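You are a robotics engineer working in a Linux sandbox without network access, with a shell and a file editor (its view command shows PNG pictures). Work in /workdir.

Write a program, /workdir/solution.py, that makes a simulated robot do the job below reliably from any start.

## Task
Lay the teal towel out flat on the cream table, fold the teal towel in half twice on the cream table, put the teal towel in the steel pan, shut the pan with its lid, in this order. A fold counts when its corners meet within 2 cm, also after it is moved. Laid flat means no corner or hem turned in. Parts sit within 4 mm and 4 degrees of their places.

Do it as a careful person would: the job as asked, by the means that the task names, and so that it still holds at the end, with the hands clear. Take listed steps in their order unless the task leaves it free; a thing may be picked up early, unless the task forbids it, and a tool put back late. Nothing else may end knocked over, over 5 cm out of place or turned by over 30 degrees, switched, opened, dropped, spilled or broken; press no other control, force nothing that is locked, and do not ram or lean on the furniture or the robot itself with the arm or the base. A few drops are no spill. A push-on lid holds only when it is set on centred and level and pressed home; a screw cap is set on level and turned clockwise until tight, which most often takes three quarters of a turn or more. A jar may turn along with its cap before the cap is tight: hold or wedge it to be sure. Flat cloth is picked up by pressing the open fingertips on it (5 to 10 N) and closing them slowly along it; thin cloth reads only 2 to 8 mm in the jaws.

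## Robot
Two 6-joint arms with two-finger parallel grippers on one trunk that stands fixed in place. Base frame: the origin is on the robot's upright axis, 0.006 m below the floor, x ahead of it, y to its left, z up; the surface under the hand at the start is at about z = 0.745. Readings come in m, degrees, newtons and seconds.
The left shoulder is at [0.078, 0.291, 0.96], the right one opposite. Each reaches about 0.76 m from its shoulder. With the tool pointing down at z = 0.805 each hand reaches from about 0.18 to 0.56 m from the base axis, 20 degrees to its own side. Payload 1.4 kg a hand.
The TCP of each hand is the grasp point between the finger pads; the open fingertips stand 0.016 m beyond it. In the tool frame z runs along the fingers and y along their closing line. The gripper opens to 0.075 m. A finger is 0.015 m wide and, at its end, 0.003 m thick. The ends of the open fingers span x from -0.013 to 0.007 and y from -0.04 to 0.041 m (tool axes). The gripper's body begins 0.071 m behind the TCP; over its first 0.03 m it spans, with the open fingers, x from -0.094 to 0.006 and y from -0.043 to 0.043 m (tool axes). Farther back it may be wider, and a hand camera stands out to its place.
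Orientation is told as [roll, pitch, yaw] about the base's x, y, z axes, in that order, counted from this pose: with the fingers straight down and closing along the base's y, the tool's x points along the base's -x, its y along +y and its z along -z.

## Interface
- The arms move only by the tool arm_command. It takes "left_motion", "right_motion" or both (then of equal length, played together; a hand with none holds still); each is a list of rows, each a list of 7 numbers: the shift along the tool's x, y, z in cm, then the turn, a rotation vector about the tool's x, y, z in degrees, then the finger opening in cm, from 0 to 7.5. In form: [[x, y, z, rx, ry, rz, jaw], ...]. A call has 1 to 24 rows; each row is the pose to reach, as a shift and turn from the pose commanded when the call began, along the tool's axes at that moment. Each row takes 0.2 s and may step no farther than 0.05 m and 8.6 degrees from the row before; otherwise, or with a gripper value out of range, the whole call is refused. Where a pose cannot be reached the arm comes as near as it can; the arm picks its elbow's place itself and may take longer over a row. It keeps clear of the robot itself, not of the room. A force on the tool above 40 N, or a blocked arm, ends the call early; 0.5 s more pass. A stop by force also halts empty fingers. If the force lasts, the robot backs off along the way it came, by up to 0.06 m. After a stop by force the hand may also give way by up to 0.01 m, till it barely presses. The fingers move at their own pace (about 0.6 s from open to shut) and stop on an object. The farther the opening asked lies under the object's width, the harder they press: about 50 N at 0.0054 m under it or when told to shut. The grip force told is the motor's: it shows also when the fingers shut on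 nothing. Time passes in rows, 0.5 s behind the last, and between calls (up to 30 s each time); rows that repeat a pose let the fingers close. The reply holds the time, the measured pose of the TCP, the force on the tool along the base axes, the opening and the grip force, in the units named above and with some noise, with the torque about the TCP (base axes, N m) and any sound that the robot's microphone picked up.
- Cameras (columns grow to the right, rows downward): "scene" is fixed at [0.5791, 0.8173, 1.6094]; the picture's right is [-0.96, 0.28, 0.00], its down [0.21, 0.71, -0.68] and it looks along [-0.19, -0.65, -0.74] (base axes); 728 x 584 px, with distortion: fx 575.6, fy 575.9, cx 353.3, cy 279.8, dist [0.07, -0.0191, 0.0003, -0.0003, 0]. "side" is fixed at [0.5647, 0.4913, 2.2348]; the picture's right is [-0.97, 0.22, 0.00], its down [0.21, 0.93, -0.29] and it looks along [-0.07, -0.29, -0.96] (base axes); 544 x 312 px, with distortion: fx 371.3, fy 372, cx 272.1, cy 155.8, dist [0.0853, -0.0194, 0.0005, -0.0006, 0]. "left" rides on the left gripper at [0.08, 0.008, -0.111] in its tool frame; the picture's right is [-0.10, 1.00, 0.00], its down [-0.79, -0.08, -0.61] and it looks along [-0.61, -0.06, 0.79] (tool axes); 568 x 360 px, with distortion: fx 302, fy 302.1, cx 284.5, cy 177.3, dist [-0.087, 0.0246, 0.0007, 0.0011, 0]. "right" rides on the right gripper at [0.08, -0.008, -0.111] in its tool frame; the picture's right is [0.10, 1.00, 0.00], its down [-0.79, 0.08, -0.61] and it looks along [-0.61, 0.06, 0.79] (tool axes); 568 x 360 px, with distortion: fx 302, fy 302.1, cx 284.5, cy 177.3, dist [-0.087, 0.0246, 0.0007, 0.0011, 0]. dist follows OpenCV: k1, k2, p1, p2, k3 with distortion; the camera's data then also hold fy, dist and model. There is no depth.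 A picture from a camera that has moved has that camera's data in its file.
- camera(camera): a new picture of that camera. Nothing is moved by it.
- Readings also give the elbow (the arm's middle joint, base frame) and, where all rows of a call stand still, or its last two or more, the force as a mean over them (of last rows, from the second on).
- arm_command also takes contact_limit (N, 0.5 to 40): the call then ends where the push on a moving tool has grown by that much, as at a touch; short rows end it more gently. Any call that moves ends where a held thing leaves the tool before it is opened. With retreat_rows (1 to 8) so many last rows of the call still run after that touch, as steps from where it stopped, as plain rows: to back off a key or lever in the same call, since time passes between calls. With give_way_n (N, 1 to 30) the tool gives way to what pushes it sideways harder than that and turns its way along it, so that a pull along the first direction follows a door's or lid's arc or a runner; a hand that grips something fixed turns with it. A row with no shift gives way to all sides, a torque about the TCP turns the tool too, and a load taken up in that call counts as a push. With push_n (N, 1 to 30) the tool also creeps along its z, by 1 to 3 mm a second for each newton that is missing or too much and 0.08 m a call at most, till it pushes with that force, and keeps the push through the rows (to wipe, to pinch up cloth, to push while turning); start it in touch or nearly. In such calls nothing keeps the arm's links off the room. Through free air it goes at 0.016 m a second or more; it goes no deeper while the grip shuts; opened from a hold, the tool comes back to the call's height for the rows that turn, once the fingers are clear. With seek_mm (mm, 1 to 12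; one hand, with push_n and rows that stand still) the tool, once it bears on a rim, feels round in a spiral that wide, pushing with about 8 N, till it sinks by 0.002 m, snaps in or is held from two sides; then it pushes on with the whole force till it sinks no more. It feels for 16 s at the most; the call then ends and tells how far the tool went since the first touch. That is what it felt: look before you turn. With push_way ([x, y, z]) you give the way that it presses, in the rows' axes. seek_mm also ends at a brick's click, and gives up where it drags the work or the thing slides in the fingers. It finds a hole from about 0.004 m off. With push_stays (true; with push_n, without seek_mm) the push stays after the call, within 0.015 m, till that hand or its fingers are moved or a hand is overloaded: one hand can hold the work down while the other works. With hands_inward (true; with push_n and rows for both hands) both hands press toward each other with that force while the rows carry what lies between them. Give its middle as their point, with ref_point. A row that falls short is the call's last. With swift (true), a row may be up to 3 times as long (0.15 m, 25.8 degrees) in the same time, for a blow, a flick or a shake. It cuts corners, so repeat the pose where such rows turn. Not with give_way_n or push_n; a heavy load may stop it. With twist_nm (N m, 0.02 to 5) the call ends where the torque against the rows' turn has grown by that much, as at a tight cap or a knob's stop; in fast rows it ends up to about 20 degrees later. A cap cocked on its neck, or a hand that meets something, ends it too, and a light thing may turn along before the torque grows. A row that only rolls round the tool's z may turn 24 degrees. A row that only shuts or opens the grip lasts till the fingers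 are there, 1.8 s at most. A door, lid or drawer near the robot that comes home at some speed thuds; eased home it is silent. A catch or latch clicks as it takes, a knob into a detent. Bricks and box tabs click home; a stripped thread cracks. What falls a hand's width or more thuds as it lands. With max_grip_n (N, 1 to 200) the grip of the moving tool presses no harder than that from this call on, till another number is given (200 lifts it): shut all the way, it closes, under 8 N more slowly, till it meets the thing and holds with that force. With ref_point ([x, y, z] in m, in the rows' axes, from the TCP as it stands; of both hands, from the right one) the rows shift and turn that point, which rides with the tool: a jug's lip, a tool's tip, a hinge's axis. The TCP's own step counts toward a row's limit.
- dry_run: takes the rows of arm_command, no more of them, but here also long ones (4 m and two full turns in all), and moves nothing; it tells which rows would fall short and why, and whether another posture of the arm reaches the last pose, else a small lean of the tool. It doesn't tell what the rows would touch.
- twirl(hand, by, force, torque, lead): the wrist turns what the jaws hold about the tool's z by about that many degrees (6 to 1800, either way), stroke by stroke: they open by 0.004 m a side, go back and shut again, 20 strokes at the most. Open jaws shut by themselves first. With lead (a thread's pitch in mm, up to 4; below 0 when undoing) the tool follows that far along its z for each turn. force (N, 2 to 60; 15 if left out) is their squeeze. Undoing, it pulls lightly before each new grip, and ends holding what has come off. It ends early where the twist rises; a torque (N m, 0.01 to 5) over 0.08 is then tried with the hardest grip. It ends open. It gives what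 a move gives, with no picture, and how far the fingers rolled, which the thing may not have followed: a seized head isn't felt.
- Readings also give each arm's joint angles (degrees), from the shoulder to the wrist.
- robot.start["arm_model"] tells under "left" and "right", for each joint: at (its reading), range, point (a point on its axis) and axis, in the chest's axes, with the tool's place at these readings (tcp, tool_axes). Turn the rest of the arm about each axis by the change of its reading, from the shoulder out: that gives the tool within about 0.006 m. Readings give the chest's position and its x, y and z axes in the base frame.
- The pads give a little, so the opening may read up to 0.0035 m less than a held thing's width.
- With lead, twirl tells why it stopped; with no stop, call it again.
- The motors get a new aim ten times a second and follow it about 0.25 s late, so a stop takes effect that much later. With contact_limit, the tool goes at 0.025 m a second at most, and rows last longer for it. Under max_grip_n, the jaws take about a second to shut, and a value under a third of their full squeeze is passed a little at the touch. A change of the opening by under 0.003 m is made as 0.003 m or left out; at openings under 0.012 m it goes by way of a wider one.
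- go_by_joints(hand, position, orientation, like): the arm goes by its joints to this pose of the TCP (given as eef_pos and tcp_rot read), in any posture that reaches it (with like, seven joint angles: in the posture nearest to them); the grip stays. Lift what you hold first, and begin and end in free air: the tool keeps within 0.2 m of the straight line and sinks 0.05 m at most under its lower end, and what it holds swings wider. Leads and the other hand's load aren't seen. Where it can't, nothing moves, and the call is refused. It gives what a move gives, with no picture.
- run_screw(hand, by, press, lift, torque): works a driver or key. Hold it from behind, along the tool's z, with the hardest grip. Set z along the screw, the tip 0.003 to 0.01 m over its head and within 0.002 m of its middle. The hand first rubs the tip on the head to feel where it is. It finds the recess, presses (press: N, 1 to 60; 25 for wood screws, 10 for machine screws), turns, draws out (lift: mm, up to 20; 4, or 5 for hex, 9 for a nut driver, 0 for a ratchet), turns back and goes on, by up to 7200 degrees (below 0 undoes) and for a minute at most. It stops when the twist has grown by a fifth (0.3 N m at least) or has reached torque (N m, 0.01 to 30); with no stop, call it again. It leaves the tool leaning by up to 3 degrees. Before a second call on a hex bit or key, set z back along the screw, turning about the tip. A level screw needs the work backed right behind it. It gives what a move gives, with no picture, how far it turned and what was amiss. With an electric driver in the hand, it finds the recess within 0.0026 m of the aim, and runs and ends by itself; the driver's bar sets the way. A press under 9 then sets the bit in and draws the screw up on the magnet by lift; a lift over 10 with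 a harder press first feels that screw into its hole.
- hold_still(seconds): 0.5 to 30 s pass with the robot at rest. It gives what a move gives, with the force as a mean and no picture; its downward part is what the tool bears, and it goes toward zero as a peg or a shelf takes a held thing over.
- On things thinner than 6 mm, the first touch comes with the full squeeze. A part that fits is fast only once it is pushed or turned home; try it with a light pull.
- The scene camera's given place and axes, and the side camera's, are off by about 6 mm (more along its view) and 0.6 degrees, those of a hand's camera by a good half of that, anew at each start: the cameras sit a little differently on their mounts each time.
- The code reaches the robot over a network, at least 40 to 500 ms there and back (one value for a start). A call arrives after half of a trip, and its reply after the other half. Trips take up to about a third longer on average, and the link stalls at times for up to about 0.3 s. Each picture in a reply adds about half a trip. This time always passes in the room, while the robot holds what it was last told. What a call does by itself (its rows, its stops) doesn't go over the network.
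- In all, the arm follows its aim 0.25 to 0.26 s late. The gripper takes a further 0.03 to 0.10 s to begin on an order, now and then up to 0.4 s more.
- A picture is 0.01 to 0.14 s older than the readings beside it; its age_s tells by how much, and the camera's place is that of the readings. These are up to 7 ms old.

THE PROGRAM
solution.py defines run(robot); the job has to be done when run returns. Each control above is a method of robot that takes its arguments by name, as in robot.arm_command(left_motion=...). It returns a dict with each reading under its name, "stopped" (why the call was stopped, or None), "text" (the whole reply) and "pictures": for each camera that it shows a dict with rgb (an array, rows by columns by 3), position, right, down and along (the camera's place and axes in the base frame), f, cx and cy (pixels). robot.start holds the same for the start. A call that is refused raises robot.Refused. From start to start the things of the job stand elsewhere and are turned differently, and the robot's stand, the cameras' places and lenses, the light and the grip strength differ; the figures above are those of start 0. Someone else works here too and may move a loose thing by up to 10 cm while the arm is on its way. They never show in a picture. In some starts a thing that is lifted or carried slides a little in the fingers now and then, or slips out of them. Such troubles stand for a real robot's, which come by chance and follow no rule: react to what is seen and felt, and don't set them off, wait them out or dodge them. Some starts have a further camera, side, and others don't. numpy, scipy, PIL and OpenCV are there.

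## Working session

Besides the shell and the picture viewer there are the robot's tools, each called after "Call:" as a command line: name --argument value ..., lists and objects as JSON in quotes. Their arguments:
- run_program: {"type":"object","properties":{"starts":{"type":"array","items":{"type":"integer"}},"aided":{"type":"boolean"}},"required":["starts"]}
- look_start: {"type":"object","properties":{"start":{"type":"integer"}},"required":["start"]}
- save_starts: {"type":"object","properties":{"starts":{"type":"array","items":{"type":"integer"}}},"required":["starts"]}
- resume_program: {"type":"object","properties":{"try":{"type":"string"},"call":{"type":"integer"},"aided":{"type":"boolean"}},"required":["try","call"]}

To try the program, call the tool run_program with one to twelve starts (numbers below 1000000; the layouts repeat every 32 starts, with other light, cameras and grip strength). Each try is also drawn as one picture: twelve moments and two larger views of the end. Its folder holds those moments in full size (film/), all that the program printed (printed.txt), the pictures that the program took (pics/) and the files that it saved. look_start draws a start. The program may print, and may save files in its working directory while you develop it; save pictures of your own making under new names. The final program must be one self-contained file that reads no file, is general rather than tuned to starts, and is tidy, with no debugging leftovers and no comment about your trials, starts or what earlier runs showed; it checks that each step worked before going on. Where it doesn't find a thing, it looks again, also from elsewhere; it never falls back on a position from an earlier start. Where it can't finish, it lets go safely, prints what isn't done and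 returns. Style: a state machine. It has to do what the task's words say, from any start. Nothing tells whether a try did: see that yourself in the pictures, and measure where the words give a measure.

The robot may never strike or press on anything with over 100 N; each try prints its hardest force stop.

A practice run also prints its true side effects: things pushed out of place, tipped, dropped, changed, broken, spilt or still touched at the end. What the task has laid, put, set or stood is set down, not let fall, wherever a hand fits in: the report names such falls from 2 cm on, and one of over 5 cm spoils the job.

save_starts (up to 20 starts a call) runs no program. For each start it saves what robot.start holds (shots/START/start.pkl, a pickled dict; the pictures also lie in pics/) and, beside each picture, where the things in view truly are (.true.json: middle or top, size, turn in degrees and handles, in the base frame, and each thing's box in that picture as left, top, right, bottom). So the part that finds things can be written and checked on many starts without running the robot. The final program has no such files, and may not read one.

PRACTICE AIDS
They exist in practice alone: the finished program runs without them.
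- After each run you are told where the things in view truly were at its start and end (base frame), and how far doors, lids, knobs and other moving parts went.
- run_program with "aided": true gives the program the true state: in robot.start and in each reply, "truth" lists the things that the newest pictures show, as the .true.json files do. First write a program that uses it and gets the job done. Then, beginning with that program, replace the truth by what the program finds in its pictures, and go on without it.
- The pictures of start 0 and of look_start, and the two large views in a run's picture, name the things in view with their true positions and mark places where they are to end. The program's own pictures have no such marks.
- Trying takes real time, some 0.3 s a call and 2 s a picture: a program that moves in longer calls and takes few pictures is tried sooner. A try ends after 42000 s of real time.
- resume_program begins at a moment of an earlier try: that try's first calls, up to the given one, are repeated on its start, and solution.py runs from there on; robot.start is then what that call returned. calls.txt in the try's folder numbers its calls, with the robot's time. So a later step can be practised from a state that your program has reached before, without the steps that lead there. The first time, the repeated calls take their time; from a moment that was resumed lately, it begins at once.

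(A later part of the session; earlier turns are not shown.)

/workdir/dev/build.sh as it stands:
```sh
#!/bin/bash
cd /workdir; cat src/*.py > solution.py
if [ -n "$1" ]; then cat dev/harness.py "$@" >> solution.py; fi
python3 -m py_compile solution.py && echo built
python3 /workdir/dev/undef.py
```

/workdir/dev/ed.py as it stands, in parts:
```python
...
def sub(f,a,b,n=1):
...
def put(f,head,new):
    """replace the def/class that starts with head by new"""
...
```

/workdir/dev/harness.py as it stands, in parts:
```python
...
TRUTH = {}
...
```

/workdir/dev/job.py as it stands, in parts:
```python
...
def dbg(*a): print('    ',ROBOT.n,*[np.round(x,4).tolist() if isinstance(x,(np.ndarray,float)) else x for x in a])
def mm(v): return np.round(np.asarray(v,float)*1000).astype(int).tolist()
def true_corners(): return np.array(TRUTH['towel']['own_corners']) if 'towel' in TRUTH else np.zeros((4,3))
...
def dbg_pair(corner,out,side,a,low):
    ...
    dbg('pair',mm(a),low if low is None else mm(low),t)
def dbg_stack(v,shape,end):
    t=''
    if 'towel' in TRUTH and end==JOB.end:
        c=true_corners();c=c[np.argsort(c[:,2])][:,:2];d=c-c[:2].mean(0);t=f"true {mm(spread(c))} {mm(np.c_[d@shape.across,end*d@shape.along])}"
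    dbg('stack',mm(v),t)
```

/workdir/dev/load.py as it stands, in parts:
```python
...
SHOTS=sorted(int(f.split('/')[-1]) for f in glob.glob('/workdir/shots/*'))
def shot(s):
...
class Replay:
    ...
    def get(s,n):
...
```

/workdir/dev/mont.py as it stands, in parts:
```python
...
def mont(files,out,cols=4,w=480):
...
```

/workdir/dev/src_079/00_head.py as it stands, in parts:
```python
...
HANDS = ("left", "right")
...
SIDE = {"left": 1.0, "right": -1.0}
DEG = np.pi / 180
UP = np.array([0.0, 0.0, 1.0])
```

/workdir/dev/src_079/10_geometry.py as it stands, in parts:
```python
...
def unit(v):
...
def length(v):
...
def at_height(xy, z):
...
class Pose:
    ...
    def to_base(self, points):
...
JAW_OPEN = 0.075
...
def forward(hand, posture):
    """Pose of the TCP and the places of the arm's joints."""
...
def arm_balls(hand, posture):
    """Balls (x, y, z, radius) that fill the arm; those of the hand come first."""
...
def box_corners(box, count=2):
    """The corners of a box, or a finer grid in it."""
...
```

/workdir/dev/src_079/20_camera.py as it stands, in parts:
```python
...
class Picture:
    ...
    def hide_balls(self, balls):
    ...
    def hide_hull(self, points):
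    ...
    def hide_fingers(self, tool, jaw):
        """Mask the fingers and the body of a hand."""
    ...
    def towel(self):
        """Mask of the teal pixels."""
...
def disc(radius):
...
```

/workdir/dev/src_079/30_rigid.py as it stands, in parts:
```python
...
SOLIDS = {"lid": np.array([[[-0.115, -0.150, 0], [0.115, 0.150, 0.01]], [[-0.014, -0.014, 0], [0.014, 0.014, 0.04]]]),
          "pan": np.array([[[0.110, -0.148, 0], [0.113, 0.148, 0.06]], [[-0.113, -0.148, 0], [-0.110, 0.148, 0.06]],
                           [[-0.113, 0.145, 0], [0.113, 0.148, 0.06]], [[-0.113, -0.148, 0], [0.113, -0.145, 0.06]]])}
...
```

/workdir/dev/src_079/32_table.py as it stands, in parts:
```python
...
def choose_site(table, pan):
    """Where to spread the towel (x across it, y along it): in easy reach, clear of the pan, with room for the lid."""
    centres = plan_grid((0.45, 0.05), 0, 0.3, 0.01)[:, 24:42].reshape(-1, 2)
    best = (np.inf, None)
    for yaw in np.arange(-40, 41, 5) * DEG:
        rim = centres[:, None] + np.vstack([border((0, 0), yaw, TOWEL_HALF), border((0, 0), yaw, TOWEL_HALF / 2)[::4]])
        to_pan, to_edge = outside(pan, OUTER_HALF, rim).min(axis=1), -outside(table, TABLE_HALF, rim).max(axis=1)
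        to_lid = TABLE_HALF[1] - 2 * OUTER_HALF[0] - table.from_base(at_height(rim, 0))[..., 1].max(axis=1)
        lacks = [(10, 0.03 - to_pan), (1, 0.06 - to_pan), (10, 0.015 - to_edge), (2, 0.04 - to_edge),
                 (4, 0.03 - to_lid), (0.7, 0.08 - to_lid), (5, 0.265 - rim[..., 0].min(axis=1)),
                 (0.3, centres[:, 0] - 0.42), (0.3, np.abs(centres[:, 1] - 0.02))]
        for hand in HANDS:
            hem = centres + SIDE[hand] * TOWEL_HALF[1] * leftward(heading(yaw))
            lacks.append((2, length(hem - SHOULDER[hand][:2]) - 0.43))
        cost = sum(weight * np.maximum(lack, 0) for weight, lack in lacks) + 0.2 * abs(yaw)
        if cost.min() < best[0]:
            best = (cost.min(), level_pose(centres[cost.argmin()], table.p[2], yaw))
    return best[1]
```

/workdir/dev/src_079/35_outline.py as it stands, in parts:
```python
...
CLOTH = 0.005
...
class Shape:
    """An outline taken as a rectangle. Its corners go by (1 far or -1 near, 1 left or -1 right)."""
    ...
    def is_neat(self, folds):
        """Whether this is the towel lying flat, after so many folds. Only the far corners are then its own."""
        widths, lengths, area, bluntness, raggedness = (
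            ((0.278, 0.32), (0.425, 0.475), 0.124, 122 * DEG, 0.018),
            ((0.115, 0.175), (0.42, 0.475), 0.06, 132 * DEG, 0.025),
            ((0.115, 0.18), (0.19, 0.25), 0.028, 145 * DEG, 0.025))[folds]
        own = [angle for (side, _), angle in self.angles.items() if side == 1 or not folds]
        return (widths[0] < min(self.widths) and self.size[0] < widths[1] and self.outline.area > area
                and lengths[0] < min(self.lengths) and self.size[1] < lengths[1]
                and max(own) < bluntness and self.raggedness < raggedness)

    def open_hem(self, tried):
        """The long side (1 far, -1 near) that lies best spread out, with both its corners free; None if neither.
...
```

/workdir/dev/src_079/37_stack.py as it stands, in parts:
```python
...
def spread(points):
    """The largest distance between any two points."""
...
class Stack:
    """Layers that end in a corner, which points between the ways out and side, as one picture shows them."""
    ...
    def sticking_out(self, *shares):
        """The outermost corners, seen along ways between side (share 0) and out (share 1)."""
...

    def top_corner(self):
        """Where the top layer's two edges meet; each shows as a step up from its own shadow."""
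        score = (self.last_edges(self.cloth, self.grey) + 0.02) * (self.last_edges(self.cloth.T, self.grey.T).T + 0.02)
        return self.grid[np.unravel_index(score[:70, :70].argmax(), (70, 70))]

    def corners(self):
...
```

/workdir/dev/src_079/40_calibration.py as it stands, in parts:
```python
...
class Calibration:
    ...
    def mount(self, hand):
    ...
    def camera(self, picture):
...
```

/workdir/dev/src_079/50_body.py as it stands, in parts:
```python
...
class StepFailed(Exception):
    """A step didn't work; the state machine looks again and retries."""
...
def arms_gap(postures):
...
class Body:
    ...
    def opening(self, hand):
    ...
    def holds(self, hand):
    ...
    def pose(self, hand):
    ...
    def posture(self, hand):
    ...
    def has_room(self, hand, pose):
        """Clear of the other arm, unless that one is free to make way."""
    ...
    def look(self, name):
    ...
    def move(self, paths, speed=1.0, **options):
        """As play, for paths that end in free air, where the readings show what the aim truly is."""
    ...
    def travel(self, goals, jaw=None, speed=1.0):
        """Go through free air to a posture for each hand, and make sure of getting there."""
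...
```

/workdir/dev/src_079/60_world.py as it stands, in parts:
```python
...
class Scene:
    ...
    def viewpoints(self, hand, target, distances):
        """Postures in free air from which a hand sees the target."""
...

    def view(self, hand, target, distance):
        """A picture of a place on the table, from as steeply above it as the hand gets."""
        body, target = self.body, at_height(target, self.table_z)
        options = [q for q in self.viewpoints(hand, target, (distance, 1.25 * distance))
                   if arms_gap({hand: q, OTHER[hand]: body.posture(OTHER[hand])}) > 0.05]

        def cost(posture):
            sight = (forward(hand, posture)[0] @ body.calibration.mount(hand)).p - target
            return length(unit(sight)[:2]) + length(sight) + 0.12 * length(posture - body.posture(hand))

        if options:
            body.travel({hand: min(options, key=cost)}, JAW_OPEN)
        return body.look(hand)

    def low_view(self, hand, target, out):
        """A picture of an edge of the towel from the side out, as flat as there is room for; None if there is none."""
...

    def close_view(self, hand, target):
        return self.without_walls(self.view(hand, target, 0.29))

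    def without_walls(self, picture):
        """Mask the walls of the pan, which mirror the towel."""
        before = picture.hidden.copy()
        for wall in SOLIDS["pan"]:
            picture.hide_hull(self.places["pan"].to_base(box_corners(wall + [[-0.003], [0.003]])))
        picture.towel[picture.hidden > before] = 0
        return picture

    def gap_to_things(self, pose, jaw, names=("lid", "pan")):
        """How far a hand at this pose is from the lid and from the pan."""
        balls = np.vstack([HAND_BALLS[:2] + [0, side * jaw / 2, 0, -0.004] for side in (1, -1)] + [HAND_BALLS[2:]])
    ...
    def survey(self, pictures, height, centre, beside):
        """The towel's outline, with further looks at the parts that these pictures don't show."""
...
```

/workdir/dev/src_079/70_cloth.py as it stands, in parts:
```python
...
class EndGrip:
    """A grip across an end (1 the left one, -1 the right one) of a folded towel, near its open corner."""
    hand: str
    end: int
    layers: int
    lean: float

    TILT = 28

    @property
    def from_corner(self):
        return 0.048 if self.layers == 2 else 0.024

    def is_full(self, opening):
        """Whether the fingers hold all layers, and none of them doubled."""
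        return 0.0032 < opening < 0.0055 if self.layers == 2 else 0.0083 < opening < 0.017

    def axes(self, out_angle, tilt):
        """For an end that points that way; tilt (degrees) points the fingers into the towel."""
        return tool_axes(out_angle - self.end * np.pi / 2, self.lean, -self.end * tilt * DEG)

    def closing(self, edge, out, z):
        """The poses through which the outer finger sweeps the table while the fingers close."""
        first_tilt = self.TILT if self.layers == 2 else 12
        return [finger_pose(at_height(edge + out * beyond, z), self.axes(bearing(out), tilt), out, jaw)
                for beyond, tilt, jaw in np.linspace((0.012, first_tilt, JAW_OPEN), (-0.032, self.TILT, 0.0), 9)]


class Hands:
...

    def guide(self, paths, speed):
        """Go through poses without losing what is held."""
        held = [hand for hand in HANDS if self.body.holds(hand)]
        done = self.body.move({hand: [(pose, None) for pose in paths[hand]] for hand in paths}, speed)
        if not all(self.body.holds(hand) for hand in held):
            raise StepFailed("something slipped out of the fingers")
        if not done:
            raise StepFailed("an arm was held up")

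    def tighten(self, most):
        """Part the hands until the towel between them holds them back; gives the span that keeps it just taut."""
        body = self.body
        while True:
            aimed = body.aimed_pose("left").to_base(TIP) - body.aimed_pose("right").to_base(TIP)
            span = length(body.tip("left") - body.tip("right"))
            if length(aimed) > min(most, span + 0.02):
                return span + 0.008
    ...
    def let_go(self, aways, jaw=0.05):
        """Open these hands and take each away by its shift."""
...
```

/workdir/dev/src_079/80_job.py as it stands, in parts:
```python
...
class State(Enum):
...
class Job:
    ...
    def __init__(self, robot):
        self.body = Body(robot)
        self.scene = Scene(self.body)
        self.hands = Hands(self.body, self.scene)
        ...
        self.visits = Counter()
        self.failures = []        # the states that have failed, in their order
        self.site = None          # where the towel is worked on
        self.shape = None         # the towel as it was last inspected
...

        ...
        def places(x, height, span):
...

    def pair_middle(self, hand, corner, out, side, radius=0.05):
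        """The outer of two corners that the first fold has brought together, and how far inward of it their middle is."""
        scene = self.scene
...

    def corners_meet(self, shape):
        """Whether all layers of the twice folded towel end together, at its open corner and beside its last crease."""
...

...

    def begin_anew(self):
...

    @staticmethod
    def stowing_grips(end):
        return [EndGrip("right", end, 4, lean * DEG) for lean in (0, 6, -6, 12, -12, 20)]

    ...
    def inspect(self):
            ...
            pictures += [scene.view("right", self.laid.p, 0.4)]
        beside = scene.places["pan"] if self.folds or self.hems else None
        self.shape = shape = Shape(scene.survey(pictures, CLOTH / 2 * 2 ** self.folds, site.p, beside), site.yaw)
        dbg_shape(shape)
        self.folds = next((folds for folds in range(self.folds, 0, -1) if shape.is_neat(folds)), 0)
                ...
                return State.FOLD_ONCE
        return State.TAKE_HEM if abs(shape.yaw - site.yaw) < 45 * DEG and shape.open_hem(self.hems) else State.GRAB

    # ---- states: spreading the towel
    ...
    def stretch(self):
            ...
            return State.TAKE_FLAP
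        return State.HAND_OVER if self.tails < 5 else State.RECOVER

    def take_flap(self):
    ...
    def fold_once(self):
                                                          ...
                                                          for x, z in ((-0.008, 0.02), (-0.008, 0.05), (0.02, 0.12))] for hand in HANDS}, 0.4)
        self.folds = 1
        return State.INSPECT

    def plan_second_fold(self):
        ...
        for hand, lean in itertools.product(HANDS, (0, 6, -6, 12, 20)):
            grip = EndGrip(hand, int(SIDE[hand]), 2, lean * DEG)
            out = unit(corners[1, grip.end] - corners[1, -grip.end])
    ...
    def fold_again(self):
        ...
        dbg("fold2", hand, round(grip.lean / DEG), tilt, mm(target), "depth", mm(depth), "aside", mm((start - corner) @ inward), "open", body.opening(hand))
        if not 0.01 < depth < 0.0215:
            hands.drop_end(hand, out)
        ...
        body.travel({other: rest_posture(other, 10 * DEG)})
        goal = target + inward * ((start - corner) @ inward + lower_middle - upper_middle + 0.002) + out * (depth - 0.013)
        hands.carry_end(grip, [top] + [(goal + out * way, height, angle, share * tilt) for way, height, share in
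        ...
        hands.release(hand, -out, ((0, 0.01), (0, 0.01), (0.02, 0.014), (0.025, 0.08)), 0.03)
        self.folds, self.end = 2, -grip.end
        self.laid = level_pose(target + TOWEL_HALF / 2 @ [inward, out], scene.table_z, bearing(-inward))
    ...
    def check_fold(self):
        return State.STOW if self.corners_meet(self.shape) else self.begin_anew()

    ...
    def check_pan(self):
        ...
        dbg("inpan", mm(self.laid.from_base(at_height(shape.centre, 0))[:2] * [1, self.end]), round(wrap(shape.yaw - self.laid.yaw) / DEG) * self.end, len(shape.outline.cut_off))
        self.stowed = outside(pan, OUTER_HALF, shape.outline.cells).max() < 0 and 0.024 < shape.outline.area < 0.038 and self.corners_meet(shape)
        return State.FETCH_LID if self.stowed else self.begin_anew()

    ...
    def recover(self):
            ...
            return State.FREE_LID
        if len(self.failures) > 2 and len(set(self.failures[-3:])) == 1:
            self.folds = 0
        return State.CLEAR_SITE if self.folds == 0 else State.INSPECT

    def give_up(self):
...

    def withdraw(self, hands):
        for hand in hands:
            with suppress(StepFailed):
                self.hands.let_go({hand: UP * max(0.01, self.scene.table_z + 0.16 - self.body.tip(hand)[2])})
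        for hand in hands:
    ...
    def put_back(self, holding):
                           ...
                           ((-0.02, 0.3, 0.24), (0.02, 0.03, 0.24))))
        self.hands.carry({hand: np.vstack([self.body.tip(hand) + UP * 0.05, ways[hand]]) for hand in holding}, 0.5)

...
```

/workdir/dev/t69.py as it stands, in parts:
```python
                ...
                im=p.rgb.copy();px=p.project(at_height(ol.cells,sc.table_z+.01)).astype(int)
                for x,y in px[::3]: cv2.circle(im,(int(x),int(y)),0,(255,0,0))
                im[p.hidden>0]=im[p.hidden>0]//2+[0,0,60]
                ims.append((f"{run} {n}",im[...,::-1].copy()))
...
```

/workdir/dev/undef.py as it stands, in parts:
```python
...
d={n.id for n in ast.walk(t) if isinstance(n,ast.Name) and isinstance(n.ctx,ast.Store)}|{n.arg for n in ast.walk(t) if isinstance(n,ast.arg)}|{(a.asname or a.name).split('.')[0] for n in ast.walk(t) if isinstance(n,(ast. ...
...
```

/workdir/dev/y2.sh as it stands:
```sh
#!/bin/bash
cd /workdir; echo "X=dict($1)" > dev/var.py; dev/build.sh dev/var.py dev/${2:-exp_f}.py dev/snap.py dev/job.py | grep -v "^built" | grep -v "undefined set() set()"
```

```bash
cd /workdir; cat > dev/e1.py <<'E'
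exec(open('/workdir/dev/ed.py').read())
sub(50,'''        for hand in HANDS:
            if hand != name:
                picture.hide_balls(arm_balls(hand, self.posture(hand)))
            picture.hide_fingers(self.pose(hand), self.opening(hand))
''','''        for hand in HANDS:
            picture.hide_fingers(self.pose(hand), self.opening(hand))
        picture.towel[cv2.erode(picture.hidden, disc(9)) > 0] = 0  # the fingers mirror its colour
        for hand in set(HANDS) - {name}:
            picture.hide_balls(arm_balls(hand, self.posture(hand)))
''')
# grips
sub(70,'''    lean: float

    TILT = 28

    @property
    def from_corner(self):
        return 0.048 if self.layers == 2 else 0.024
''','''    lean: float
    attempt: int = 0

    TILT = 28

    @property
    def from_corner(self):
        return 0.048 if self.layers == 2 else 0.027

    @property
    def sweep(self):
        """How far inward of the edge the outer finger ends; no attempt is like the one before."""
        return ((0.032, 0.022, 0.027) if self.layers == 2 else (0.038, 0.044, 0.034))[self.attempt % 3]
''')
sub(70,"0.0083 < opening < 0.017","0.0108 < opening < 0.018")
sub(70,"(-0.032, self.TILT, 0.0)","(-self.sweep, self.TILT, 0.0)")
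put(70,'def guide','''
    def guide(self, paths, speed):
        """Go through poses without losing what is held. Where an arm falls short of one, go on to the next."""
        body = self.body
        held = [hand for hand in HANDS if body.holds(hand)]
        while all(paths.values()):
            done = body.move({hand: [(pose, None) for pose in path] for hand, path in paths.items()}, speed)
            if not all(map(body.holds, held)):
                raise StepFailed("something slipped out of the fingers")
            if done:
                return
            if body.readings["stopped"]:
                raise StepFailed("an arm was held up")
            passed = max(np.argmin([length(pose.p - body.pose(hand).p) for pose in path]) for hand, path in paths.items())
            paths = {hand: path[passed + 1:] for hand, path in paths.items()}
''')
put(60,'def view(','''
    def view(self, hand, target, distance, slant=0.0):
        """A picture of a place on the table from above; slant is the level part of the unit vector to the camera."""
        body, target = self.body, at_height(target, self.table_z)
        options = [q for q in self.viewpoints(hand, target, (distance, 1.25 * distance)) if body.has_room(hand, forward(hand, q)[0])]
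        now = {name: body.posture(name) for name in HANDS}

        def cost(posture):
            sight = (forward(hand, posture)[0] @ body.calibration.mount(hand)).p - target
            return (length(unit(sight)[:2] - slant) + length(sight) + 0.12 * length(posture - now[hand])
                    + max(0.0, abs(posture[4]) - 20 * DEG) + 2 * (arms_gap({**now, hand: posture}) < 0.05))

        if options:
            body.travel({hand: min(options, key=cost)}, JAW_OPEN)
        return body.look(hand)
''')
put(60,'def close_view','''
    def close_view(self, hand, target, slant=0.0):
        return self.without_walls(self.view(hand, target, 0.29, slant))
''')
sub(35,"((0.115, 0.175), (0.42, 0.475), 0.06,","((0.105, 0.175), (0.42, 0.475), 0.06,")
E
python3 dev/e1.py; python3 dev/t69.py 079; python3 dev/t66.py 079
```

```text
079_start1 586 out-15 a0.0318 [162. 221.] out-15 a0.0318 [162. 221.]
079_start10 308 out-29 a0.0325 [153. 229.] out-29 a0.0325 [153. 229.]
079_start10 557 out-29 a0.0312 [151. 230.] out-29 a0.0312 [151. 230.]
079_start15 305 out-31 a0.0328 [155. 227.] out-31 a0.0328 [155. 227.]
079_start19 286 out25 a0.0330 [160. 286.] out-10 a0.0327 [160. 235.]
079_start20 481 out-26 a0.0331 [155. 227.] out-26 a0.0331 [155. 227.]
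079_start22 286 out-25 a0.0349 [162. 227.] out-25 a0.0349 [162. 227.]
079_start3 281 out-10 a0.0310 [156. 223.] out-10 a0.0310 [156. 223.]
079_start4 799 out12 a0.0338 [183. 238.] out12 a0.0338 [183. 238.]
079_start5 269 out15 a0.0338 [158. 269.] out-22 a0.0335 [158. 235.]
1  s -4 l -2 r -4 l -1 l -7 r -4 l -2 r -4 r -5 r -2(z 7 [ 39  47  66  49  19 101]) r -6
10 s  1 l -3 r -5 l -4 l -6 r -3 l -1 r -3 r -2 r -3(z10 [33 46 68 55 20 93]) r -1
10 s -1 l -3 r -2 l -3 l -5 r -2 l  1 r -1 r -2 r -0(z 9 [34 48 64 57 20 94]) r -2
11 s -2 l -4 r -1 l -1 l -3 r -1 l  1 r -0 r -1 r -1(z 8 [23 54 52 78 26 64]) r -5
11 s -2 l -4 r -2 l -2 l -3 r -1 l -1 r -1 r -2 r  0(z 7 [ 26  37  80  54  21 110]) r -6
15 s -1 l -7 r -7 l -6 l -8 r -5 l -6 r -5 r -6 r -5(z 7 [35 44 73 49 18 95]) r -2
17 s -5 l  0 r -7 l  0 l -4 r -4 l  2 r -4 r -3 r 12(z 8 [ 36  56  49  62  28 101]) r  4
19 s -0 l -4 r -2 l -4 l -2 r -3 l -4 r -3 r -4 r -1(z 8 [36 48 69 50 20 98]) r -5
19 s -1 l -3 r -3 l -3 l -6 r -3 l  0 r -3 r -4 r -1(z 8 [35 48 70 49 20 98]) r -5
20 s -3 l  1 r -4 l -1 l -6 r -2 l -0 r -2 r -4 r -1(z 6 [ 37  50  65  51  18 102]) r -3
22 s -4 l -5 r -3 l -3 l -2 r -4 l -7 r -4 r -2 r -0(z13 [ 36  44  70  51  19 100]) r -9
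3  l -1 r -9 r -6 l -3 l-13 r -8 l -3 r -8 r -8 r -8(z 9 [ 38  46  70  47  20 101]) r -2
4  s  2 l -1 r 16 l -1 l -3 r -1 l -1 r -1 r -2 r -1(z 7 [ 54  50  60  58 -20 -90]) r -1
4  s -5 l -2 r -2 l -1 l -1 r -1 l -4 r -1 r -0 r -1(z 7 [ 52  48  64  55 -19 -93]) r -1
5  s -4 l -5 r -4 l -3 l -3 r -2 l -4 r -2 r -1 r  8(z 8 [32 55 50 66 28 93]) r -2
5  s -9 l -2 r -9 l -1 l -8 r -6 l -1 r -6 r -5 r  5(z13 [32 54 52 65 28 93]) r -3
7  s -2 l -1 r -2 l -2 l -6 r -1 l  1 r -1 r -2 r  1(z 7 [32 40 75 53 19 94]) r -1
7  s -3 l  0 r -2 l -1 l -6 r -2 l  3 r -3 r -1 r -0(z 8 [32 41 74 53 20 94]) r -6
7  s -1 l -1 r -2 r -2 r -6 l -1 r -2 l -1 l -1 l  0(z 7 [-54  60  40  77  27  87]) l -1
```

```bash
cd /workdir; python3 - <<'E'
s=open('dev/t69.py').read()
s=s.replace("for x,y in px[::3]: cv2.circle(im,(int(x),int(y)),0,(255,0,0))","e=cv2.morphologyEx(p.towel,cv2.MORPH_GRADIENT,disc(1))>0;im=np.clip(im*1.6,0,255).astype(np.uint8);im[e]=(255,0,0)").replace("im[p.hidden>0]=im[p.hidden>0]//2+[0,0,60]","im[cv2.morphologyEx(p.hidden,cv2.MORPH_GRADIENT,disc(1))>0]=(0,0,255)").replace(">-.012",">0").replace("4,400","3,520")
open('dev/t69.py','w').write(s)
E
python3 dev/t69.py 079 >/dev/null
```

```text
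(no output)
```

View /workdir/dev/t.png

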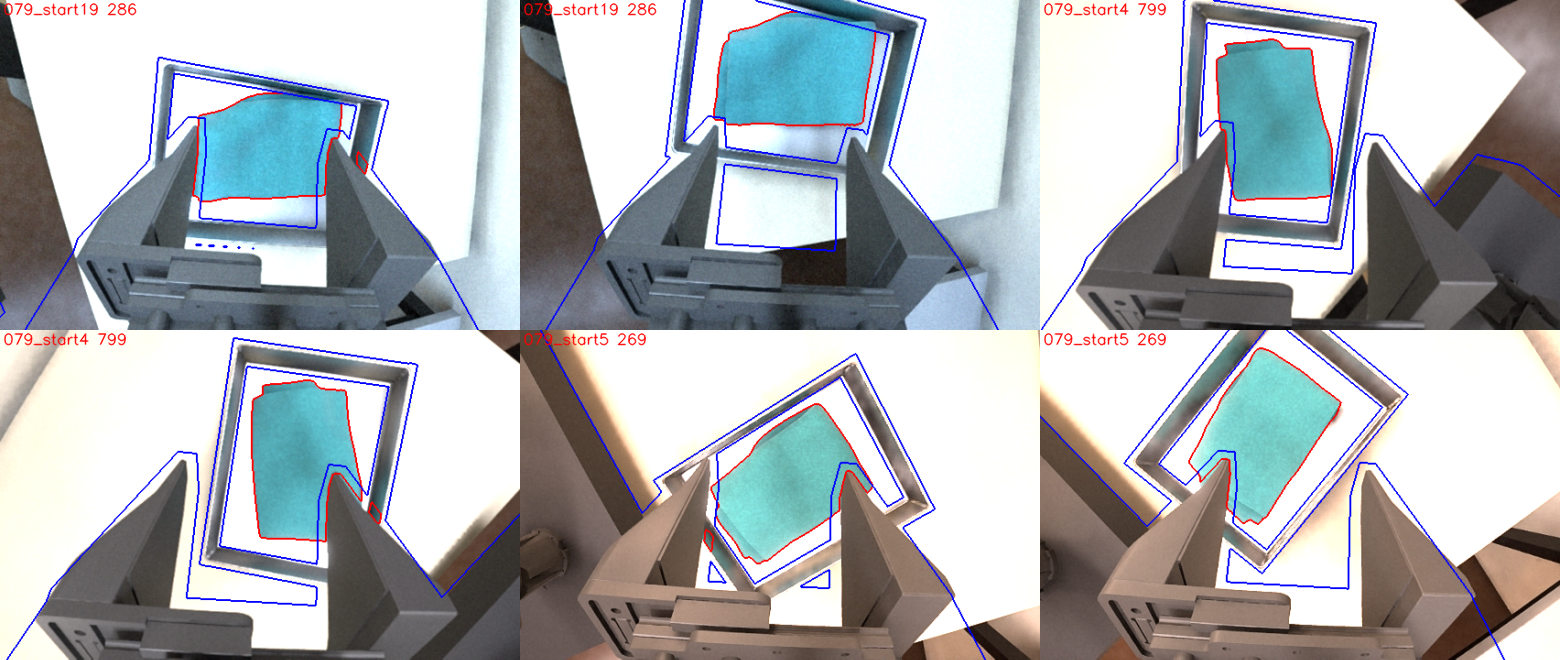

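```bash
cd /workdir; cat > dev/e1.py <<'E'
exec(open('/workdir/dev/ed.py').read())
sub(50,'''        for hand in HANDS:
            picture.hide_fingers(self.pose(hand), self.opening(hand))
        picture.towel[cv2.erode(picture.hidden, disc(9)) > 0] = 0  # the fingers mirror its colour
        for hand in set(HANDS) - {name}:
            picture.hide_balls(arm_balls(hand, self.posture(hand)))
''','''        for hand in HANDS:
            if hand != name:
                picture.hide_balls(arm_balls(hand, self.posture(hand)))
            picture.hide_fingers(self.pose(hand), self.opening(hand))
''')
put(60,'def without_walls','''
    def without_walls(self, picture):
        """Mask the walls of the pan, which mirror the towel."""
        before, picture.hidden = picture.hidden, np.zeros_like(picture.hidden)
        for wall in SOLIDS["pan"]:
            picture.hide_hull(self.places["pan"].to_base(box_corners(wall + [[-0.003], [0.003]])))
        picture.towel[picture.hidden > 0] = 0
        picture.hidden |= before
        return picture
''')
# job
sub(80,'''        self.failures = []        # the states that have failed, in their order
''','''        self.failures = []        # the states that have failed since the last fold, in their order
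''')
put(80,'def pair_middle','''
    def side_view(self, hand, stack):
        """The same layers as seen from low down beyond their end, where the lowest one shows; None if there is no room."""
        picture = self.scene.low_view(hand, stack.corner, stack.out)
        return picture and Stack(picture, self.scene.table_z + 0.003, stack.corner, stack.out, stack.side)

    def pair_middle(self, hand, corner, out, side, radius=0.05):
        """The outer of two corners that the first fold has brought together, and how far inward of it their middle is."""
        above = Stack(self.scene.close_view(hand, corner), self.scene.table_z + 0.008, corner, out, side, radius)
        corner, offset, low = above.corner, np.ptp(above.corners() @ side), self.side_view(hand, above)
        dbg_pair(above.corner, out, side, offset, low and low.notch())
        if low:
            corner, offset = corner + side * ((low.corner - corner) @ side) / 2, max(offset, low.notch())
        if offset > self.MOST_OFFSET:
            self.folds = 0
            raise StepFailed("the corners of the first fold don't meet")
        return corner, offset / 2
''')
sub(37,'''    def top_corner(self):''','''    def notch(self):
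        """How far to the side other layers stand out beyond the one that shows farthest out."""
        return np.ptp(self.sticking_out(0.15, 0.8) @ self.side)

    def top_corner(self):''')
put(80,'def corners_meet','''
    def corners_meet(self, shape, hand, in_pan=False):
        """Whether all layers of the twice folded towel end together, beside its last crease and at its open corner."""
        def stack_at(end, slant):
            corner, out = shape.corners[1, end], end * shape.along
            picture = self.scene.close_view(hand, corner, slant * out + 0.1 * shape.across)
            return Stack(picture, self.scene.table_z + 0.018, corner, out, shape.across)

        crease, stack = stack_at(-self.end, 0.0), stack_at(self.end, 0.25)
        low = None if in_pan else self.side_view(hand, stack)
        dbg_stack(spread(stack.corners()), shape, self.end, stack.notch(), low and low.notch(), spread(crease.corners()))
        return spread(crease.corners()) < 0.024 and spread(stack.corners()) < self.MOST_SPREAD and (low or stack).notch() < 0.016
''')
put(80,'def stowing_grips','''
    def stowing_grips(self, end):
        return [EndGrip("right", end, 4, lean * DEG, self.failures.count(State.STOW)) for lean in (0, 6, -6, 12, -12, 20)]
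''')
sub(80,'''    @staticmethod
    def stowing_grips''','''    def stowing_grips''')
sub(80,"grip = EndGrip(hand, int(SIDE[hand]), 2, lean * DEG)","grip = EndGrip(hand, int(SIDE[hand]), 2, lean * DEG, self.failures.count(State.FOLD_AGAIN))")
sub(80,"        self.folds = 1\n","        self.folds, self.failures = 1, []\n")
sub(80,"self.folds, self.end = 2, -grip.end","self.folds, self.failures, self.end = 2, [], -grip.end")
sub(80,"if not 0.01 < depth","if not 0.007 < depth")
sub(80,"upper_middle + 0.002)","upper_middle + 0.003)")
sub(80,"State.STOW if self.corners_meet(self.shape) else","State.STOW if self.corners_meet(self.shape, HANDS[self.end < 0]) else")
sub(80,"self.corners_meet(shape)\n",'self.corners_meet(shape, "right", True)\n')
sub(80,'''        return State.HAND_OVER if self.tails < 5 else State.RECOVER
''','''        if self.tails < 5:
            return State.HAND_OVER
        raise StepFailed("the hands don't get hold of opposite corners")
''')
sub(80,'''        beside = scene.places["pan"] if self.folds or self.hems else None
        self.shape = shape = Shape(scene.survey(pictures, CLOTH / 2 * 2 ** self.folds, site.p, beside), site.yaw)
''','''
        def shape_seen(beside=None):
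            return Shape(scene.survey(pictures, CLOTH / 2 * 2 ** self.folds, site.p, beside), site.yaw)

        self.shape = shape = shape_seen(scene.places["pan"] if self.folds or self.hems else None)
''')
sub(80,'''        return State.TAKE_HEM if abs(shape.yaw - site.yaw) < 45 * DEG and shape.open_hem(self.hems) else State.GRAB
''','''        if abs(shape.yaw - site.yaw) < 45 * DEG and shape.open_hem(self.hems):
            return State.TAKE_HEM
        self.shape = shape_seen()
        return State.GRAB
''')
sub(80,'''        if len(self.failures) > 2 and len(set(self.failures[-3:])) == 1:
            self.folds = 0
        return State.CLEAR_SITE if self.folds == 0 else State.INSPECT
''','''        failed = self.failures[-1]
        if self.failures.count(failed) % 3 == 0:
            self.begin_anew()
        if self.folds == 0:
            return State.CLEAR_SITE
        return failed if failed is State.CHECK_PAN else State.INSPECT
''')
sub(80,'''np.vstack([self.body.tip(hand) + UP * 0.05, ways[hand]]) for hand in holding}, 0.5)''','''np.vstack([self.raised(hand, 0.1), ways[hand]]) for hand in holding}, 0.5)''')
sub(80,'''self.hands.let_go({hand: UP * max(0.01, self.scene.table_z + 0.16 - self.body.tip(hand)[2])})''','''self.hands.let_go({hand: self.raised(hand, 0.16) - self.body.tip(hand)})''')
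sub(80,'''    def withdraw(self, hands):''','''    def raised(self, hand, height):
        """The place of the fingertips, if they rise to at least that height."""
        tip = self.body.tip(hand)
        return at_height(tip, max(tip[2], self.scene.table_z + height))

    def withdraw(self, hands):''')
put('dev/job.py','def dbg_stack','''
def dbg_stack(v,shape,end,notch,low,crease):
    t=''
    if 'towel' in TRUTH:
        c=true_corners();c=c[np.argsort(c[:,2])][:,:2];d=c-c[:2].mean(0);t=f"true {mm(spread(c))} {mm(np.c_[d@shape.across,end*d@shape.along])}"
    dbg('stack',f"{mm(v)}n{mm(notch)}l{'-' if low is None else mm(low)}c{mm(crease)}",t)
''')
E
python3 dev/e1.py; python3 dev/t69.py 079 2>&1 | head -12; echo "MAX_T=2000" > dev/var.py; dev/build.sh dev/var.py dev/job.py; python3 dev/t65.py 079
```

```text
079_start1 586 out-15 a0.0318 [162. 221.] out-15 a0.0318 [162. 221.]
079_start10 308 out-29 a0.0325 [153. 229.] out-29 a0.0325 [153. 229.]
079_start10 557 out-29 a0.0312 [151. 230.] out-29 a0.0312 [151. 230.]
079_start15 305 out-31 a0.0328 [155. 227.] out-31 a0.0328 [155. 227.]
079_start19 286 out-10 a0.0327 [160. 235.] out-10 a0.0327 [160. 235.]
079_start20 481 out-26 a0.0331 [155. 227.] out-26 a0.0331 [155. 227.]
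079_start22 286 out-25 a0.0349 [162. 227.] out-25 a0.0349 [162. 227.]
079_start3 281 out-10 a0.0311 [156. 223.] out-10 a0.0311 [156. 223.]
079_start4 799 out-12 a0.0335 [160. 238.] out-12 a0.0335 [160. 238.]
079_start5 269 out-22 a0.0335 [158. 235.] out-22 a0.0335 [158. 235.]
Traceback (most recent call last):
  File "/workdir/dev/t69.py", line 20, in <module>
built
undefined set() set() unused set()
1  err -4 | aim -4 lowmove  1 tip  1 | a-um 41.0 true before 41 gripped 38 down 39 final 40 0 -30 [457, 119] 
10 err  9 | aim -2 lowmove  1 tip  2 | a-um 33.0 true before 33 gripped 40 down 42 final 44 0 -25 [460, 67] 
10 err -1 | aim  0 lowmove  1 tip  0 | a-um 39.0 true before 36 gripped 37 down 38 final 40 0 -25 [465, 77] 
11 err -4 | aim -2 lowmove  0 tip  0 | a-um 36.5 true before 34 gripped 33 down 37 final 37 12 -20 [457, 9] 
11 err  3 | aim  1 lowmove  0 tip  0 | a-um 36.0 true before 36 gripped 37 down 39 final 40 12 -20 [456, 3] 
15 err -3 | aim -2 lowmove  0 tip -1 | a-um 42.0 true before 46 gripped 42 down 40 final 45 0 -25 [457, 78] 
17 err 11 | aim 12 lowmove  1 tip  1 | a-um 44.5 true before 40 gripped 35 down 38 final 42 0 -35 [447, 124] 
19 err  2 | aim -3 lowmove  1 tip  4 | a-um 41.5 true before 43 gripped 37 down 29 final 44 0 -20 [462, 93] 
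20 err -6 | aim -1 lowmove  2 tip  1 | a-um 41.5 true before 38 gripped 37 down 32 final 36 0 -30 [464, 107] 
22 err  5 | aim -3 lowmove  1 tip  2 | a-um 37.5 true before 43 gripped 43 down 44 final 44 0 -30 [456, 96] 
3  err -7 | aim -7 lowmove  1 tip  2 | a-um 41.5 true before 42 gripped 40 down 37 final 41 0 -30 [457, 115] 
4  err -5 | aim -3 lowmove  0 tip  4 | a-um 42.0 true before 41 gripped 34 down 33 final 38 0 -35 [443, 105] 
4  err  6 | aim -1 lowmove  0 tip  4 | a-um 33.5 true before 34 gripped 35 down 39 final 39 0 -30 [454, 93] 
5  err 16 | aim  8 lowmove  2 tip  4 | a-um 43.5 true before 45 gripped 41 down 45 final 48 0 -25 [455, 74] 
5  err  6 | aim  6 lowmove  1 tip  0 | a-um 39.0 true before 40 gripped 39 down 40 final 41 0 -25 [453, 71] 
7  err -3 | aim  0 lowmove  1 tip  0 | a-um 43.0 true before 40 gripped 36 down 33 final 41 0 -15 [457, 54] 
7  err -1 | aim  0 lowmove  0 tip  1 | a-um 38.5 true before 33 gripped 37 down 31 final 38 0 -15 [461, 53] 
7  err -3 | aim  0 lowmove  0 tip  2 | a-um 39.5 true before 39 gripped 38 down 38 final 37 0 -15 [459, -54] 
```

```bash
cd /workdir; sed -i 's/upper_middle + 0.003)/upper_middle + 0.004)/' src/80_job.py; ls -d runs/*start9 runs/*start25; for s in 9 25; do d=$(ls -d runs/*start$s | tail -1); echo $d; head -40 $d/log.txt | cut -c1-220; done; python3 - <<'E'
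exec(open('/workdir/dev/load.py').read())
ims=[]
for s in (9,41,73,25):
    d,t=shot(s);ims.append((str(s),d['pictures']['scene']['rgb'][...,::-1].copy()))
    print(s,{k:(np.round(v.get('centre') or v.get('top'),3).tolist(),v.get('yaw')) for k,v in t.items()})
mont(ims,'/workdir/dev/t.png',4,400)
E
```

```text
runs/005_start25
runs/005_start9
runs/046_start25
runs/046_start9
runs/046_start9
0 t0 CALIBRATE 
     38 lid err [5, 3, 1] -0.1 pan err [-40, -41, 1] 17.5 table err [5, 16, 1] -0.1
38 t78 CLEAR_SITE 
     41 locate scene True 0.58 moved 200 pan err [-173, 109, 1] 17.6
     43 locate left True 0.92 moved 8 lid err [8, -5, 1] -0.7
     54 site [420, -200] 0 lid gap 57
54 t113 CLEAR_SITE 
     56 locate scene True 0.59 moved 0 pan err [-173, 109, 1] 17.6
     56 site [420, -200] 0 lid gap 50
56 t117 INSPECT 
     58 locate scene True 0.59 moved 0 pan err [-173, 109, 1] 17.6
     62 shape [306, -226] yaw 0 area 0.031 size [192, 252] w [70, 141] l [246, 196] ang [109, 97, 115, 128] rag 57 | open 0.25 [[405, -224, 2], [269, -318, 2], [343, -305, 35], [249, -98, 2]]
62 t126 GRAB 
     76 held ('r', 0, 50)
76 t146 TAKE_TAIL [5.6]
     82 hang 385 [87, -2, 357]
     104 held ('l', 2, 63)
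104 t205 TAKE_TAIL [4.6]
     110 hang 365 [22, 42, 368]
     126 held ('l', 2, 124) ('r', 0, 45)
126 t246 STRETCH [4.3, 5.8]
     130 span 0.3866
130 t254 HAND_OVER [4.3, 4.6]
134 t261 TAKE_TAIL [4.1]
     139 hang 435 [-62, 9, 459]
     157 held ('l', 2, 41) ('r', 0, 69)
157 t313 STRETCH [3.8, 3.5]
     166 span 0.4554
166 t325 HAND_OVER [3.8, 3.4]
170 t333 TAKE_TAIL [3.8]
     175 hang 475 [-56, 28, 485]
     191 held ('l', 2, 41) ('r', 0, 46)
191 t371 STRETCH [3.6, 2.3]
     204 span 0.511
204 t386 TAKE_FLAP [3.4, 2.3]
     208 contrast [0.0233, 0.2502]
     221 held ('l', 2, 41) ('r', 3, 37)
221 t410 LAY_OUT [3.4, 3.7]
     226 span 0.3627
230 t430 INSPECT 
runs/046_start25
0 t0 CALIBRATE 
     25 lid err [2, 1, -1] 0.3 pan err [0, -2, -1] 0.0 table err [-10, 6, -1] -0.3
25 t51 CLEAR_SITE 
     30 locate left True 0.72 moved 8 lid err [-3, 7, -1] 1.2
   STOP 37 row 14 (left hand): the held thing left the tool
   FAILED at 37 guide:1326 < swing:1580 < set_down:1590 < shift:1598 < clear_site:1778
CLEAR_SITE: something slipped out of the fingers
37 t83 RECOVER [0.0]
43 t96 CLEAR_SITE 
     45 locate scene True 0.89 moved 69 lid err [3, 1, -1] -0.2
     47 locate left True 0.67 moved 4 lid err [4, 4, -1] -0.2
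     58 site [420, 340] 0 lid gap 107
58 t124 CLEAR_SITE 
     60 site [420, 340] 0 lid gap 105
60 t128 INSPECT 
     66 shape [339, 332] yaw 36 area 0.028 size [182, 259] w [84, 122] l [262, 204] ang [104, 102, 90, 123] rag 50 | open 0.25 [[427, 368, 5], [335, 225, 4], [412, 258, 19], [233, 418, 4]]
66 t139 GRAB 
     80 held ('l', 0, 42)
80 t163 TAKE_TAIL [6.0]
     86 hang 375 [2, 56, 380]
     111 held ('r', 1, 46)
111 t231 TAKE_TAIL [5.5]
   FAILED at 112 guide:1328 < carry:1314 < take_tail:1839
TAKE_TAIL: an arm was held up
112 t236 RECOVER [4.3]
118 t250 CLEAR_SITE 
     120 site [420, 340] 0 lid gap 105
120 t252 INSPECT 
     128 shape [366, 242] yaw -18 area 0.036 size [158, 378] w [45, 91] l [307, 350] ang [167, 161, 138, 107] rag 51 | open 0.28 [[421, 426, 4], [404, 131, 4], [368, 103, 36], [286, 273, 4]]
128 t266 GRAB 
     140 held ('l', 0, 41)
140 t286 TAKE_TAIL [4.3]
     146 hang 495 [35, 59, 485]
     162 held ('l', 0, 37) ('r', 2, 56)
162 t333 STRETCH [3.5, 4.5]
     174 span 0.4934
174 t348 TAKE_FLAP [3.5, 4.5]
     178 contrast [0.2746, 0.0278]
     193 held ('l', 3, 41) ('r', 2, 52)
193 t376 LAY_OUT [4.0, 4.5]
9 {'towel': ([0.303, -0.24, 0.755], None), 'table': ([0.392, -0.294, 0.732], -138.0), 'pan': ([0.095, -0.549, 0.762], -156.0), 'lid': ([0.614, 0.031, 0.752], 129.0)}
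41 {'towel': ([0.384, 0.045, 0.77], None), 'table': ([0.485, 0.07, 0.747], -93.0), 'pan': ([0.456, -0.321, 0.777], -111.0), 'lid': ([0.413, 0.456, 0.767], 174.0)}
73 {'towel': ([0.303, -0.24, 0.761], None), 'table': ([0.392, -0.294, 0.739], -138.0), 'pan': ([0.095, -0.549, 0.769], -156.0), 'lid': ([0.614, 0.031, 0.759], 129.0)}
25 {'towel': ([0.34, 0.313, 0.766], None), 'table': ([0.473, 0.337, 0.743], -76.0), 'pan': ([0.468, -0.051, 0.773], -113.0), 'lid': ([0.347, 0.722, 0.763], -178.0)}
```

View /workdir/dev/t.png

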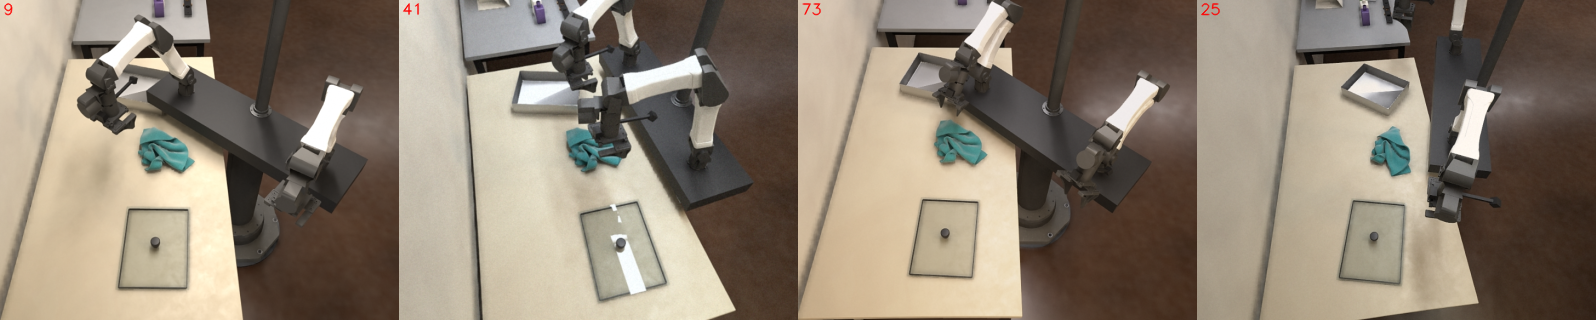

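```bash
cd /workdir; cat > dev/t70.py <<'E'
exec(open('/workdir/dev/load.py').read())
for s in sorted(SHOTS,key=lambda s:(s%32,s)):
    d,t=shot(s)
    print(s%32,s,*[f"{k} {np.round(np.array(t[k].get('centre') or t[k].get('top'))[:2]*100).astype(int).tolist()} {t[k].get('yaw') or ''}" for k in ('table','pan','towel','lid') if k in t])
E
python3 dev/t70.py
```

```text
0 0 table [55, 8] -91.0 pan [51, -26] 117.0 towel [45, 13]  lid [46, 40] -9.0
0 32 table [50, 3] -91.0 pan [46, -30] 117.0 towel [40, 8]  lid [41, 35] -9.0
0 64 table [50, 3] -91.0 pan [46, -30] 117.0 towel [40, 8]  lid [41, 35] -9.0
1 1 table [47, 2] -96.0 pan [44, -31] -156.0 towel [36, 3]  lid [51, 39] 53.0
1 33 table [47, 2] -96.0 pan [44, -31] -156.0 towel [36, 3]  lid [51, 39] 53.0
2 2 table [48, 4] -87.0 pan [32, -29] -176.0 towel [40, 7]  lid [39, 48] 11.0
3 3 table [47, 7] -84.0 pan [46, -23] -96.0 towel [30, 7]  lid [30, 41] 34.0
4 4 table [52, 2] -92.0 pan [42, -31] 27.0 towel [47, 2]  lid [38, 39] -109.0
5 5 table [49, -7] -100.0 pan [37, -38] -84.0 towel [39, -5]  lid [56, 26] 105.0
6 6 table [54, 12] -87.0 pan [46, -33] 12.0 towel [45, 10]  lid [50, 56] -61.0
7 7 table [48, -13] -104.0 pan [42, -47] 159.0 towel [39, -15]  lid [44, 25] 63.0
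8 8 table [52, 1] -84.0 pan [53, -30] 1.0 towel [36, 0]  lid [54, 35] 111.0
8 1000 table [52, 1] -84.0 pan [53, -30] 1.0 towel [36, 0]  lid [54, 35] 111.0
9 9 table [39, -29] -138.0 pan [10, -55] -156.0 towel [30, -24]  lid [61, 3] 129.0
9 41 table [48, 7] -93.0 pan [46, -32] -111.0 towel [38, 4]  lid [41, 46] 174.0
9 73 table [39, -29] -138.0 pan [10, -55] -156.0 towel [30, -24]  lid [61, 3] 129.0
9 1001 table [48, 7] -93.0 pan [46, -32] -111.0 towel [38, 4]  lid [41, 46] 174.0
10 10 table [62, 6] -96.0 pan [45, -37] -48.0 towel [51, 4]  lid [64, 42] -63.0
11 11 table [47, -14] -99.0 pan [41, -47] 40.0 towel [39, -14]  lid [48, 20] -138.0
12 12 table [51, 2] -89.0 pan [50, -32] -63.0 towel [36, 1]  lid [41, 37] 151.0
13 13 table [46, -19] -103.0 pan [39, -52] 102.0 towel [40, -10]  lid [47, 18] -21.0
13 45 table [46, -19] -103.0 pan [39, -52] 102.0 towel [40, -10]  lid [47, 18] -21.0
14 14 table [64, 2] -87.0 pan [67, -33] 59.0 towel [53, 3]  lid [56, 36] -147.0
15 15 table [46, -4] -95.0 pan [45, -36] -63.0 towel [44, -2]  lid [38, 32] -24.0
16 16 table [50, -2] -89.0 pan [38, -34] 87.0 towel [42, -4]  lid [50, 43] -89.0
17 17 table [48, -1] -99.0 pan [42, -36] -43.0 towel [45, 3]  lid [58, 36] -15.0
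18 18 table [50, -19] -102.0 pan [41, -55] -73.0 towel [37, -10]  lid [46, 16] 169.0
19 19 table [61, 6] -92.0 pan [54, -32] -108.0 towel [55, 5]  lid [52, 43] -3.0
20 20 table [48, 8] -76.0 pan [57, -22] -179.0 towel [37, 6]  lid [32, 41] 166.0
21 21 table [60, 2] -93.0 pan [55, -38] 118.0 towel [50, 3]  lid [53, 38] 104.0
22 22 table [53, -4] -84.0 pan [55, -37] 149.0 towel [38, -6]  lid [56, 26] 95.0
23 23 table [47, -5] -90.0 pan [37, -42] -87.0 towel [31, 0]  lid [46, 36] 90.0
24 24 table [54, -10] -96.0 pan [54, -41] 85.0 towel [44, -8]  lid [54, 24] 129.0
25 25 table [47, 34] -76.0 pan [47, -5] -113.0 towel [34, 31]  lid [35, 72] -178.0
26 26 table [53, -7] -89.0 pan [50, -49] 124.0 towel [39, -4]  lid [53, 40] -90.0
27 27 table [62, 2] -99.0 pan [42, -38] 180.0 towel [54, 10]  lid [60, 46] 82.0
28 28 table [54, -9] -77.0 pan [46, -46] -168.0 towel [50, -16]  lid [40, 23] -32.0
29 29 table [61, 10] -80.0 pan [57, -27] -167.0 towel [51, 9]  lid [42, 42] -79.0
30 30 table [49, 1] -82.0 pan [51, -40] 2.0 towel [42, 1]  lid [40, 40] -43.0
31 31 table [49, -4] -93.0 pan [44, -39] 159.0 towel [46, -3]  lid [50, 32] 145.0
```

Call:
save_starts --starts '[34,35,36,37,38,39,40,42,43,44,46,47,48,49,50,51,52,53,54,55]'

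```text
shots/34: start.pkl, pics/000_scene.true.json, pics/000_right.true.json, pics/000_left.true.json, pics/000_side.true.json
shots/35: start.pkl, pics/000_scene.true.json, pics/000_right.true.json, pics/000_left.true.json, pics/000_side.true.json
shots/36: start.pkl, pics/000_scene.true.json, pics/000_right.true.json, pics/000_left.true.json, pics/000_side.true.json
shots/37: start.pkl, pics/000_scene.true.json, pics/000_right.true.json, pics/000_left.true.json, pics/000_side.true.json
shots/38: start.pkl, pics/000_scene.true.json, pics/000_right.true.json, pics/000_left.true.json, pics/000_side.true.json
shots/39: start.pkl, pics/000_scene.true.json, pics/000_right.true.json, pics/000_left.true.json, pics/000_side.true.json
shots/40: start.pkl, pics/000_scene.true.json, pics/000_right.true.json, pics/000_left.true.json, pics/000_side.true.json
shots/42: start.pkl, pics/000_scene.true.json, pics/000_right.true.json, pics/000_left.true.json, pics/000_side.true.json
shots/43: start.pkl, pics/000_scene.true.json, pics/000_right.true.json, pics/000_left.true.json, pics/000_side.true.json
shots/44: start.pkl, pics/000_scene.true.json, pics/000_right.true.json, pics/000_left.true.json, pics/000_side.true.json
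shots/46: start.pkl, pics/000_scene.true.json, pics/000_right.true.json, pics/000_left.true.json, pics/000_side.true.json
shots/47: start.pkl, pics/000_scene.true.json, pics/000_right.true.json, pics/000_left.true.json, pics/000_side.true.json
shots/48: start.pkl, pics/000_scene.true.json, pics/000_right.true.json, pics/000_left.true.json, pics/000_side.true.json
shots/49: start.pkl, pics/000_scene.true.json, pics/000_right.true.json, pics/000_left.true.json, pics/000_side.true.json
shots/50: start.pkl, pics/000_scene.true.json, pics/000_right.true.json, pics/000_left.true.json, pics/000_side.true.json
shots/51: start.pkl, pics/000_scene.true.json, pics/000_right.true.json, pics/000_left.true.json, pics/000_side.true.json
shots/52: start.pkl, pics/000_scene.true.json, pics/000_right.true.json, pics/000_left.true.json, pics/000_side.true.json
shots/53: start.pkl, pics/000_scene.true.json, pics/000_right.true.json, pics/000_left.true.json, pics/000_side.true.json
shots/54: start.pkl, pics/000_scene.true.json, pics/000_right.true.json, pics/000_left.true.json, pics/000_side.true.json
shots/55: start.pkl, pics/000_scene.true.json, pics/000_right.true.json, pics/000_left.true.json, pics/000_side.true.json
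```

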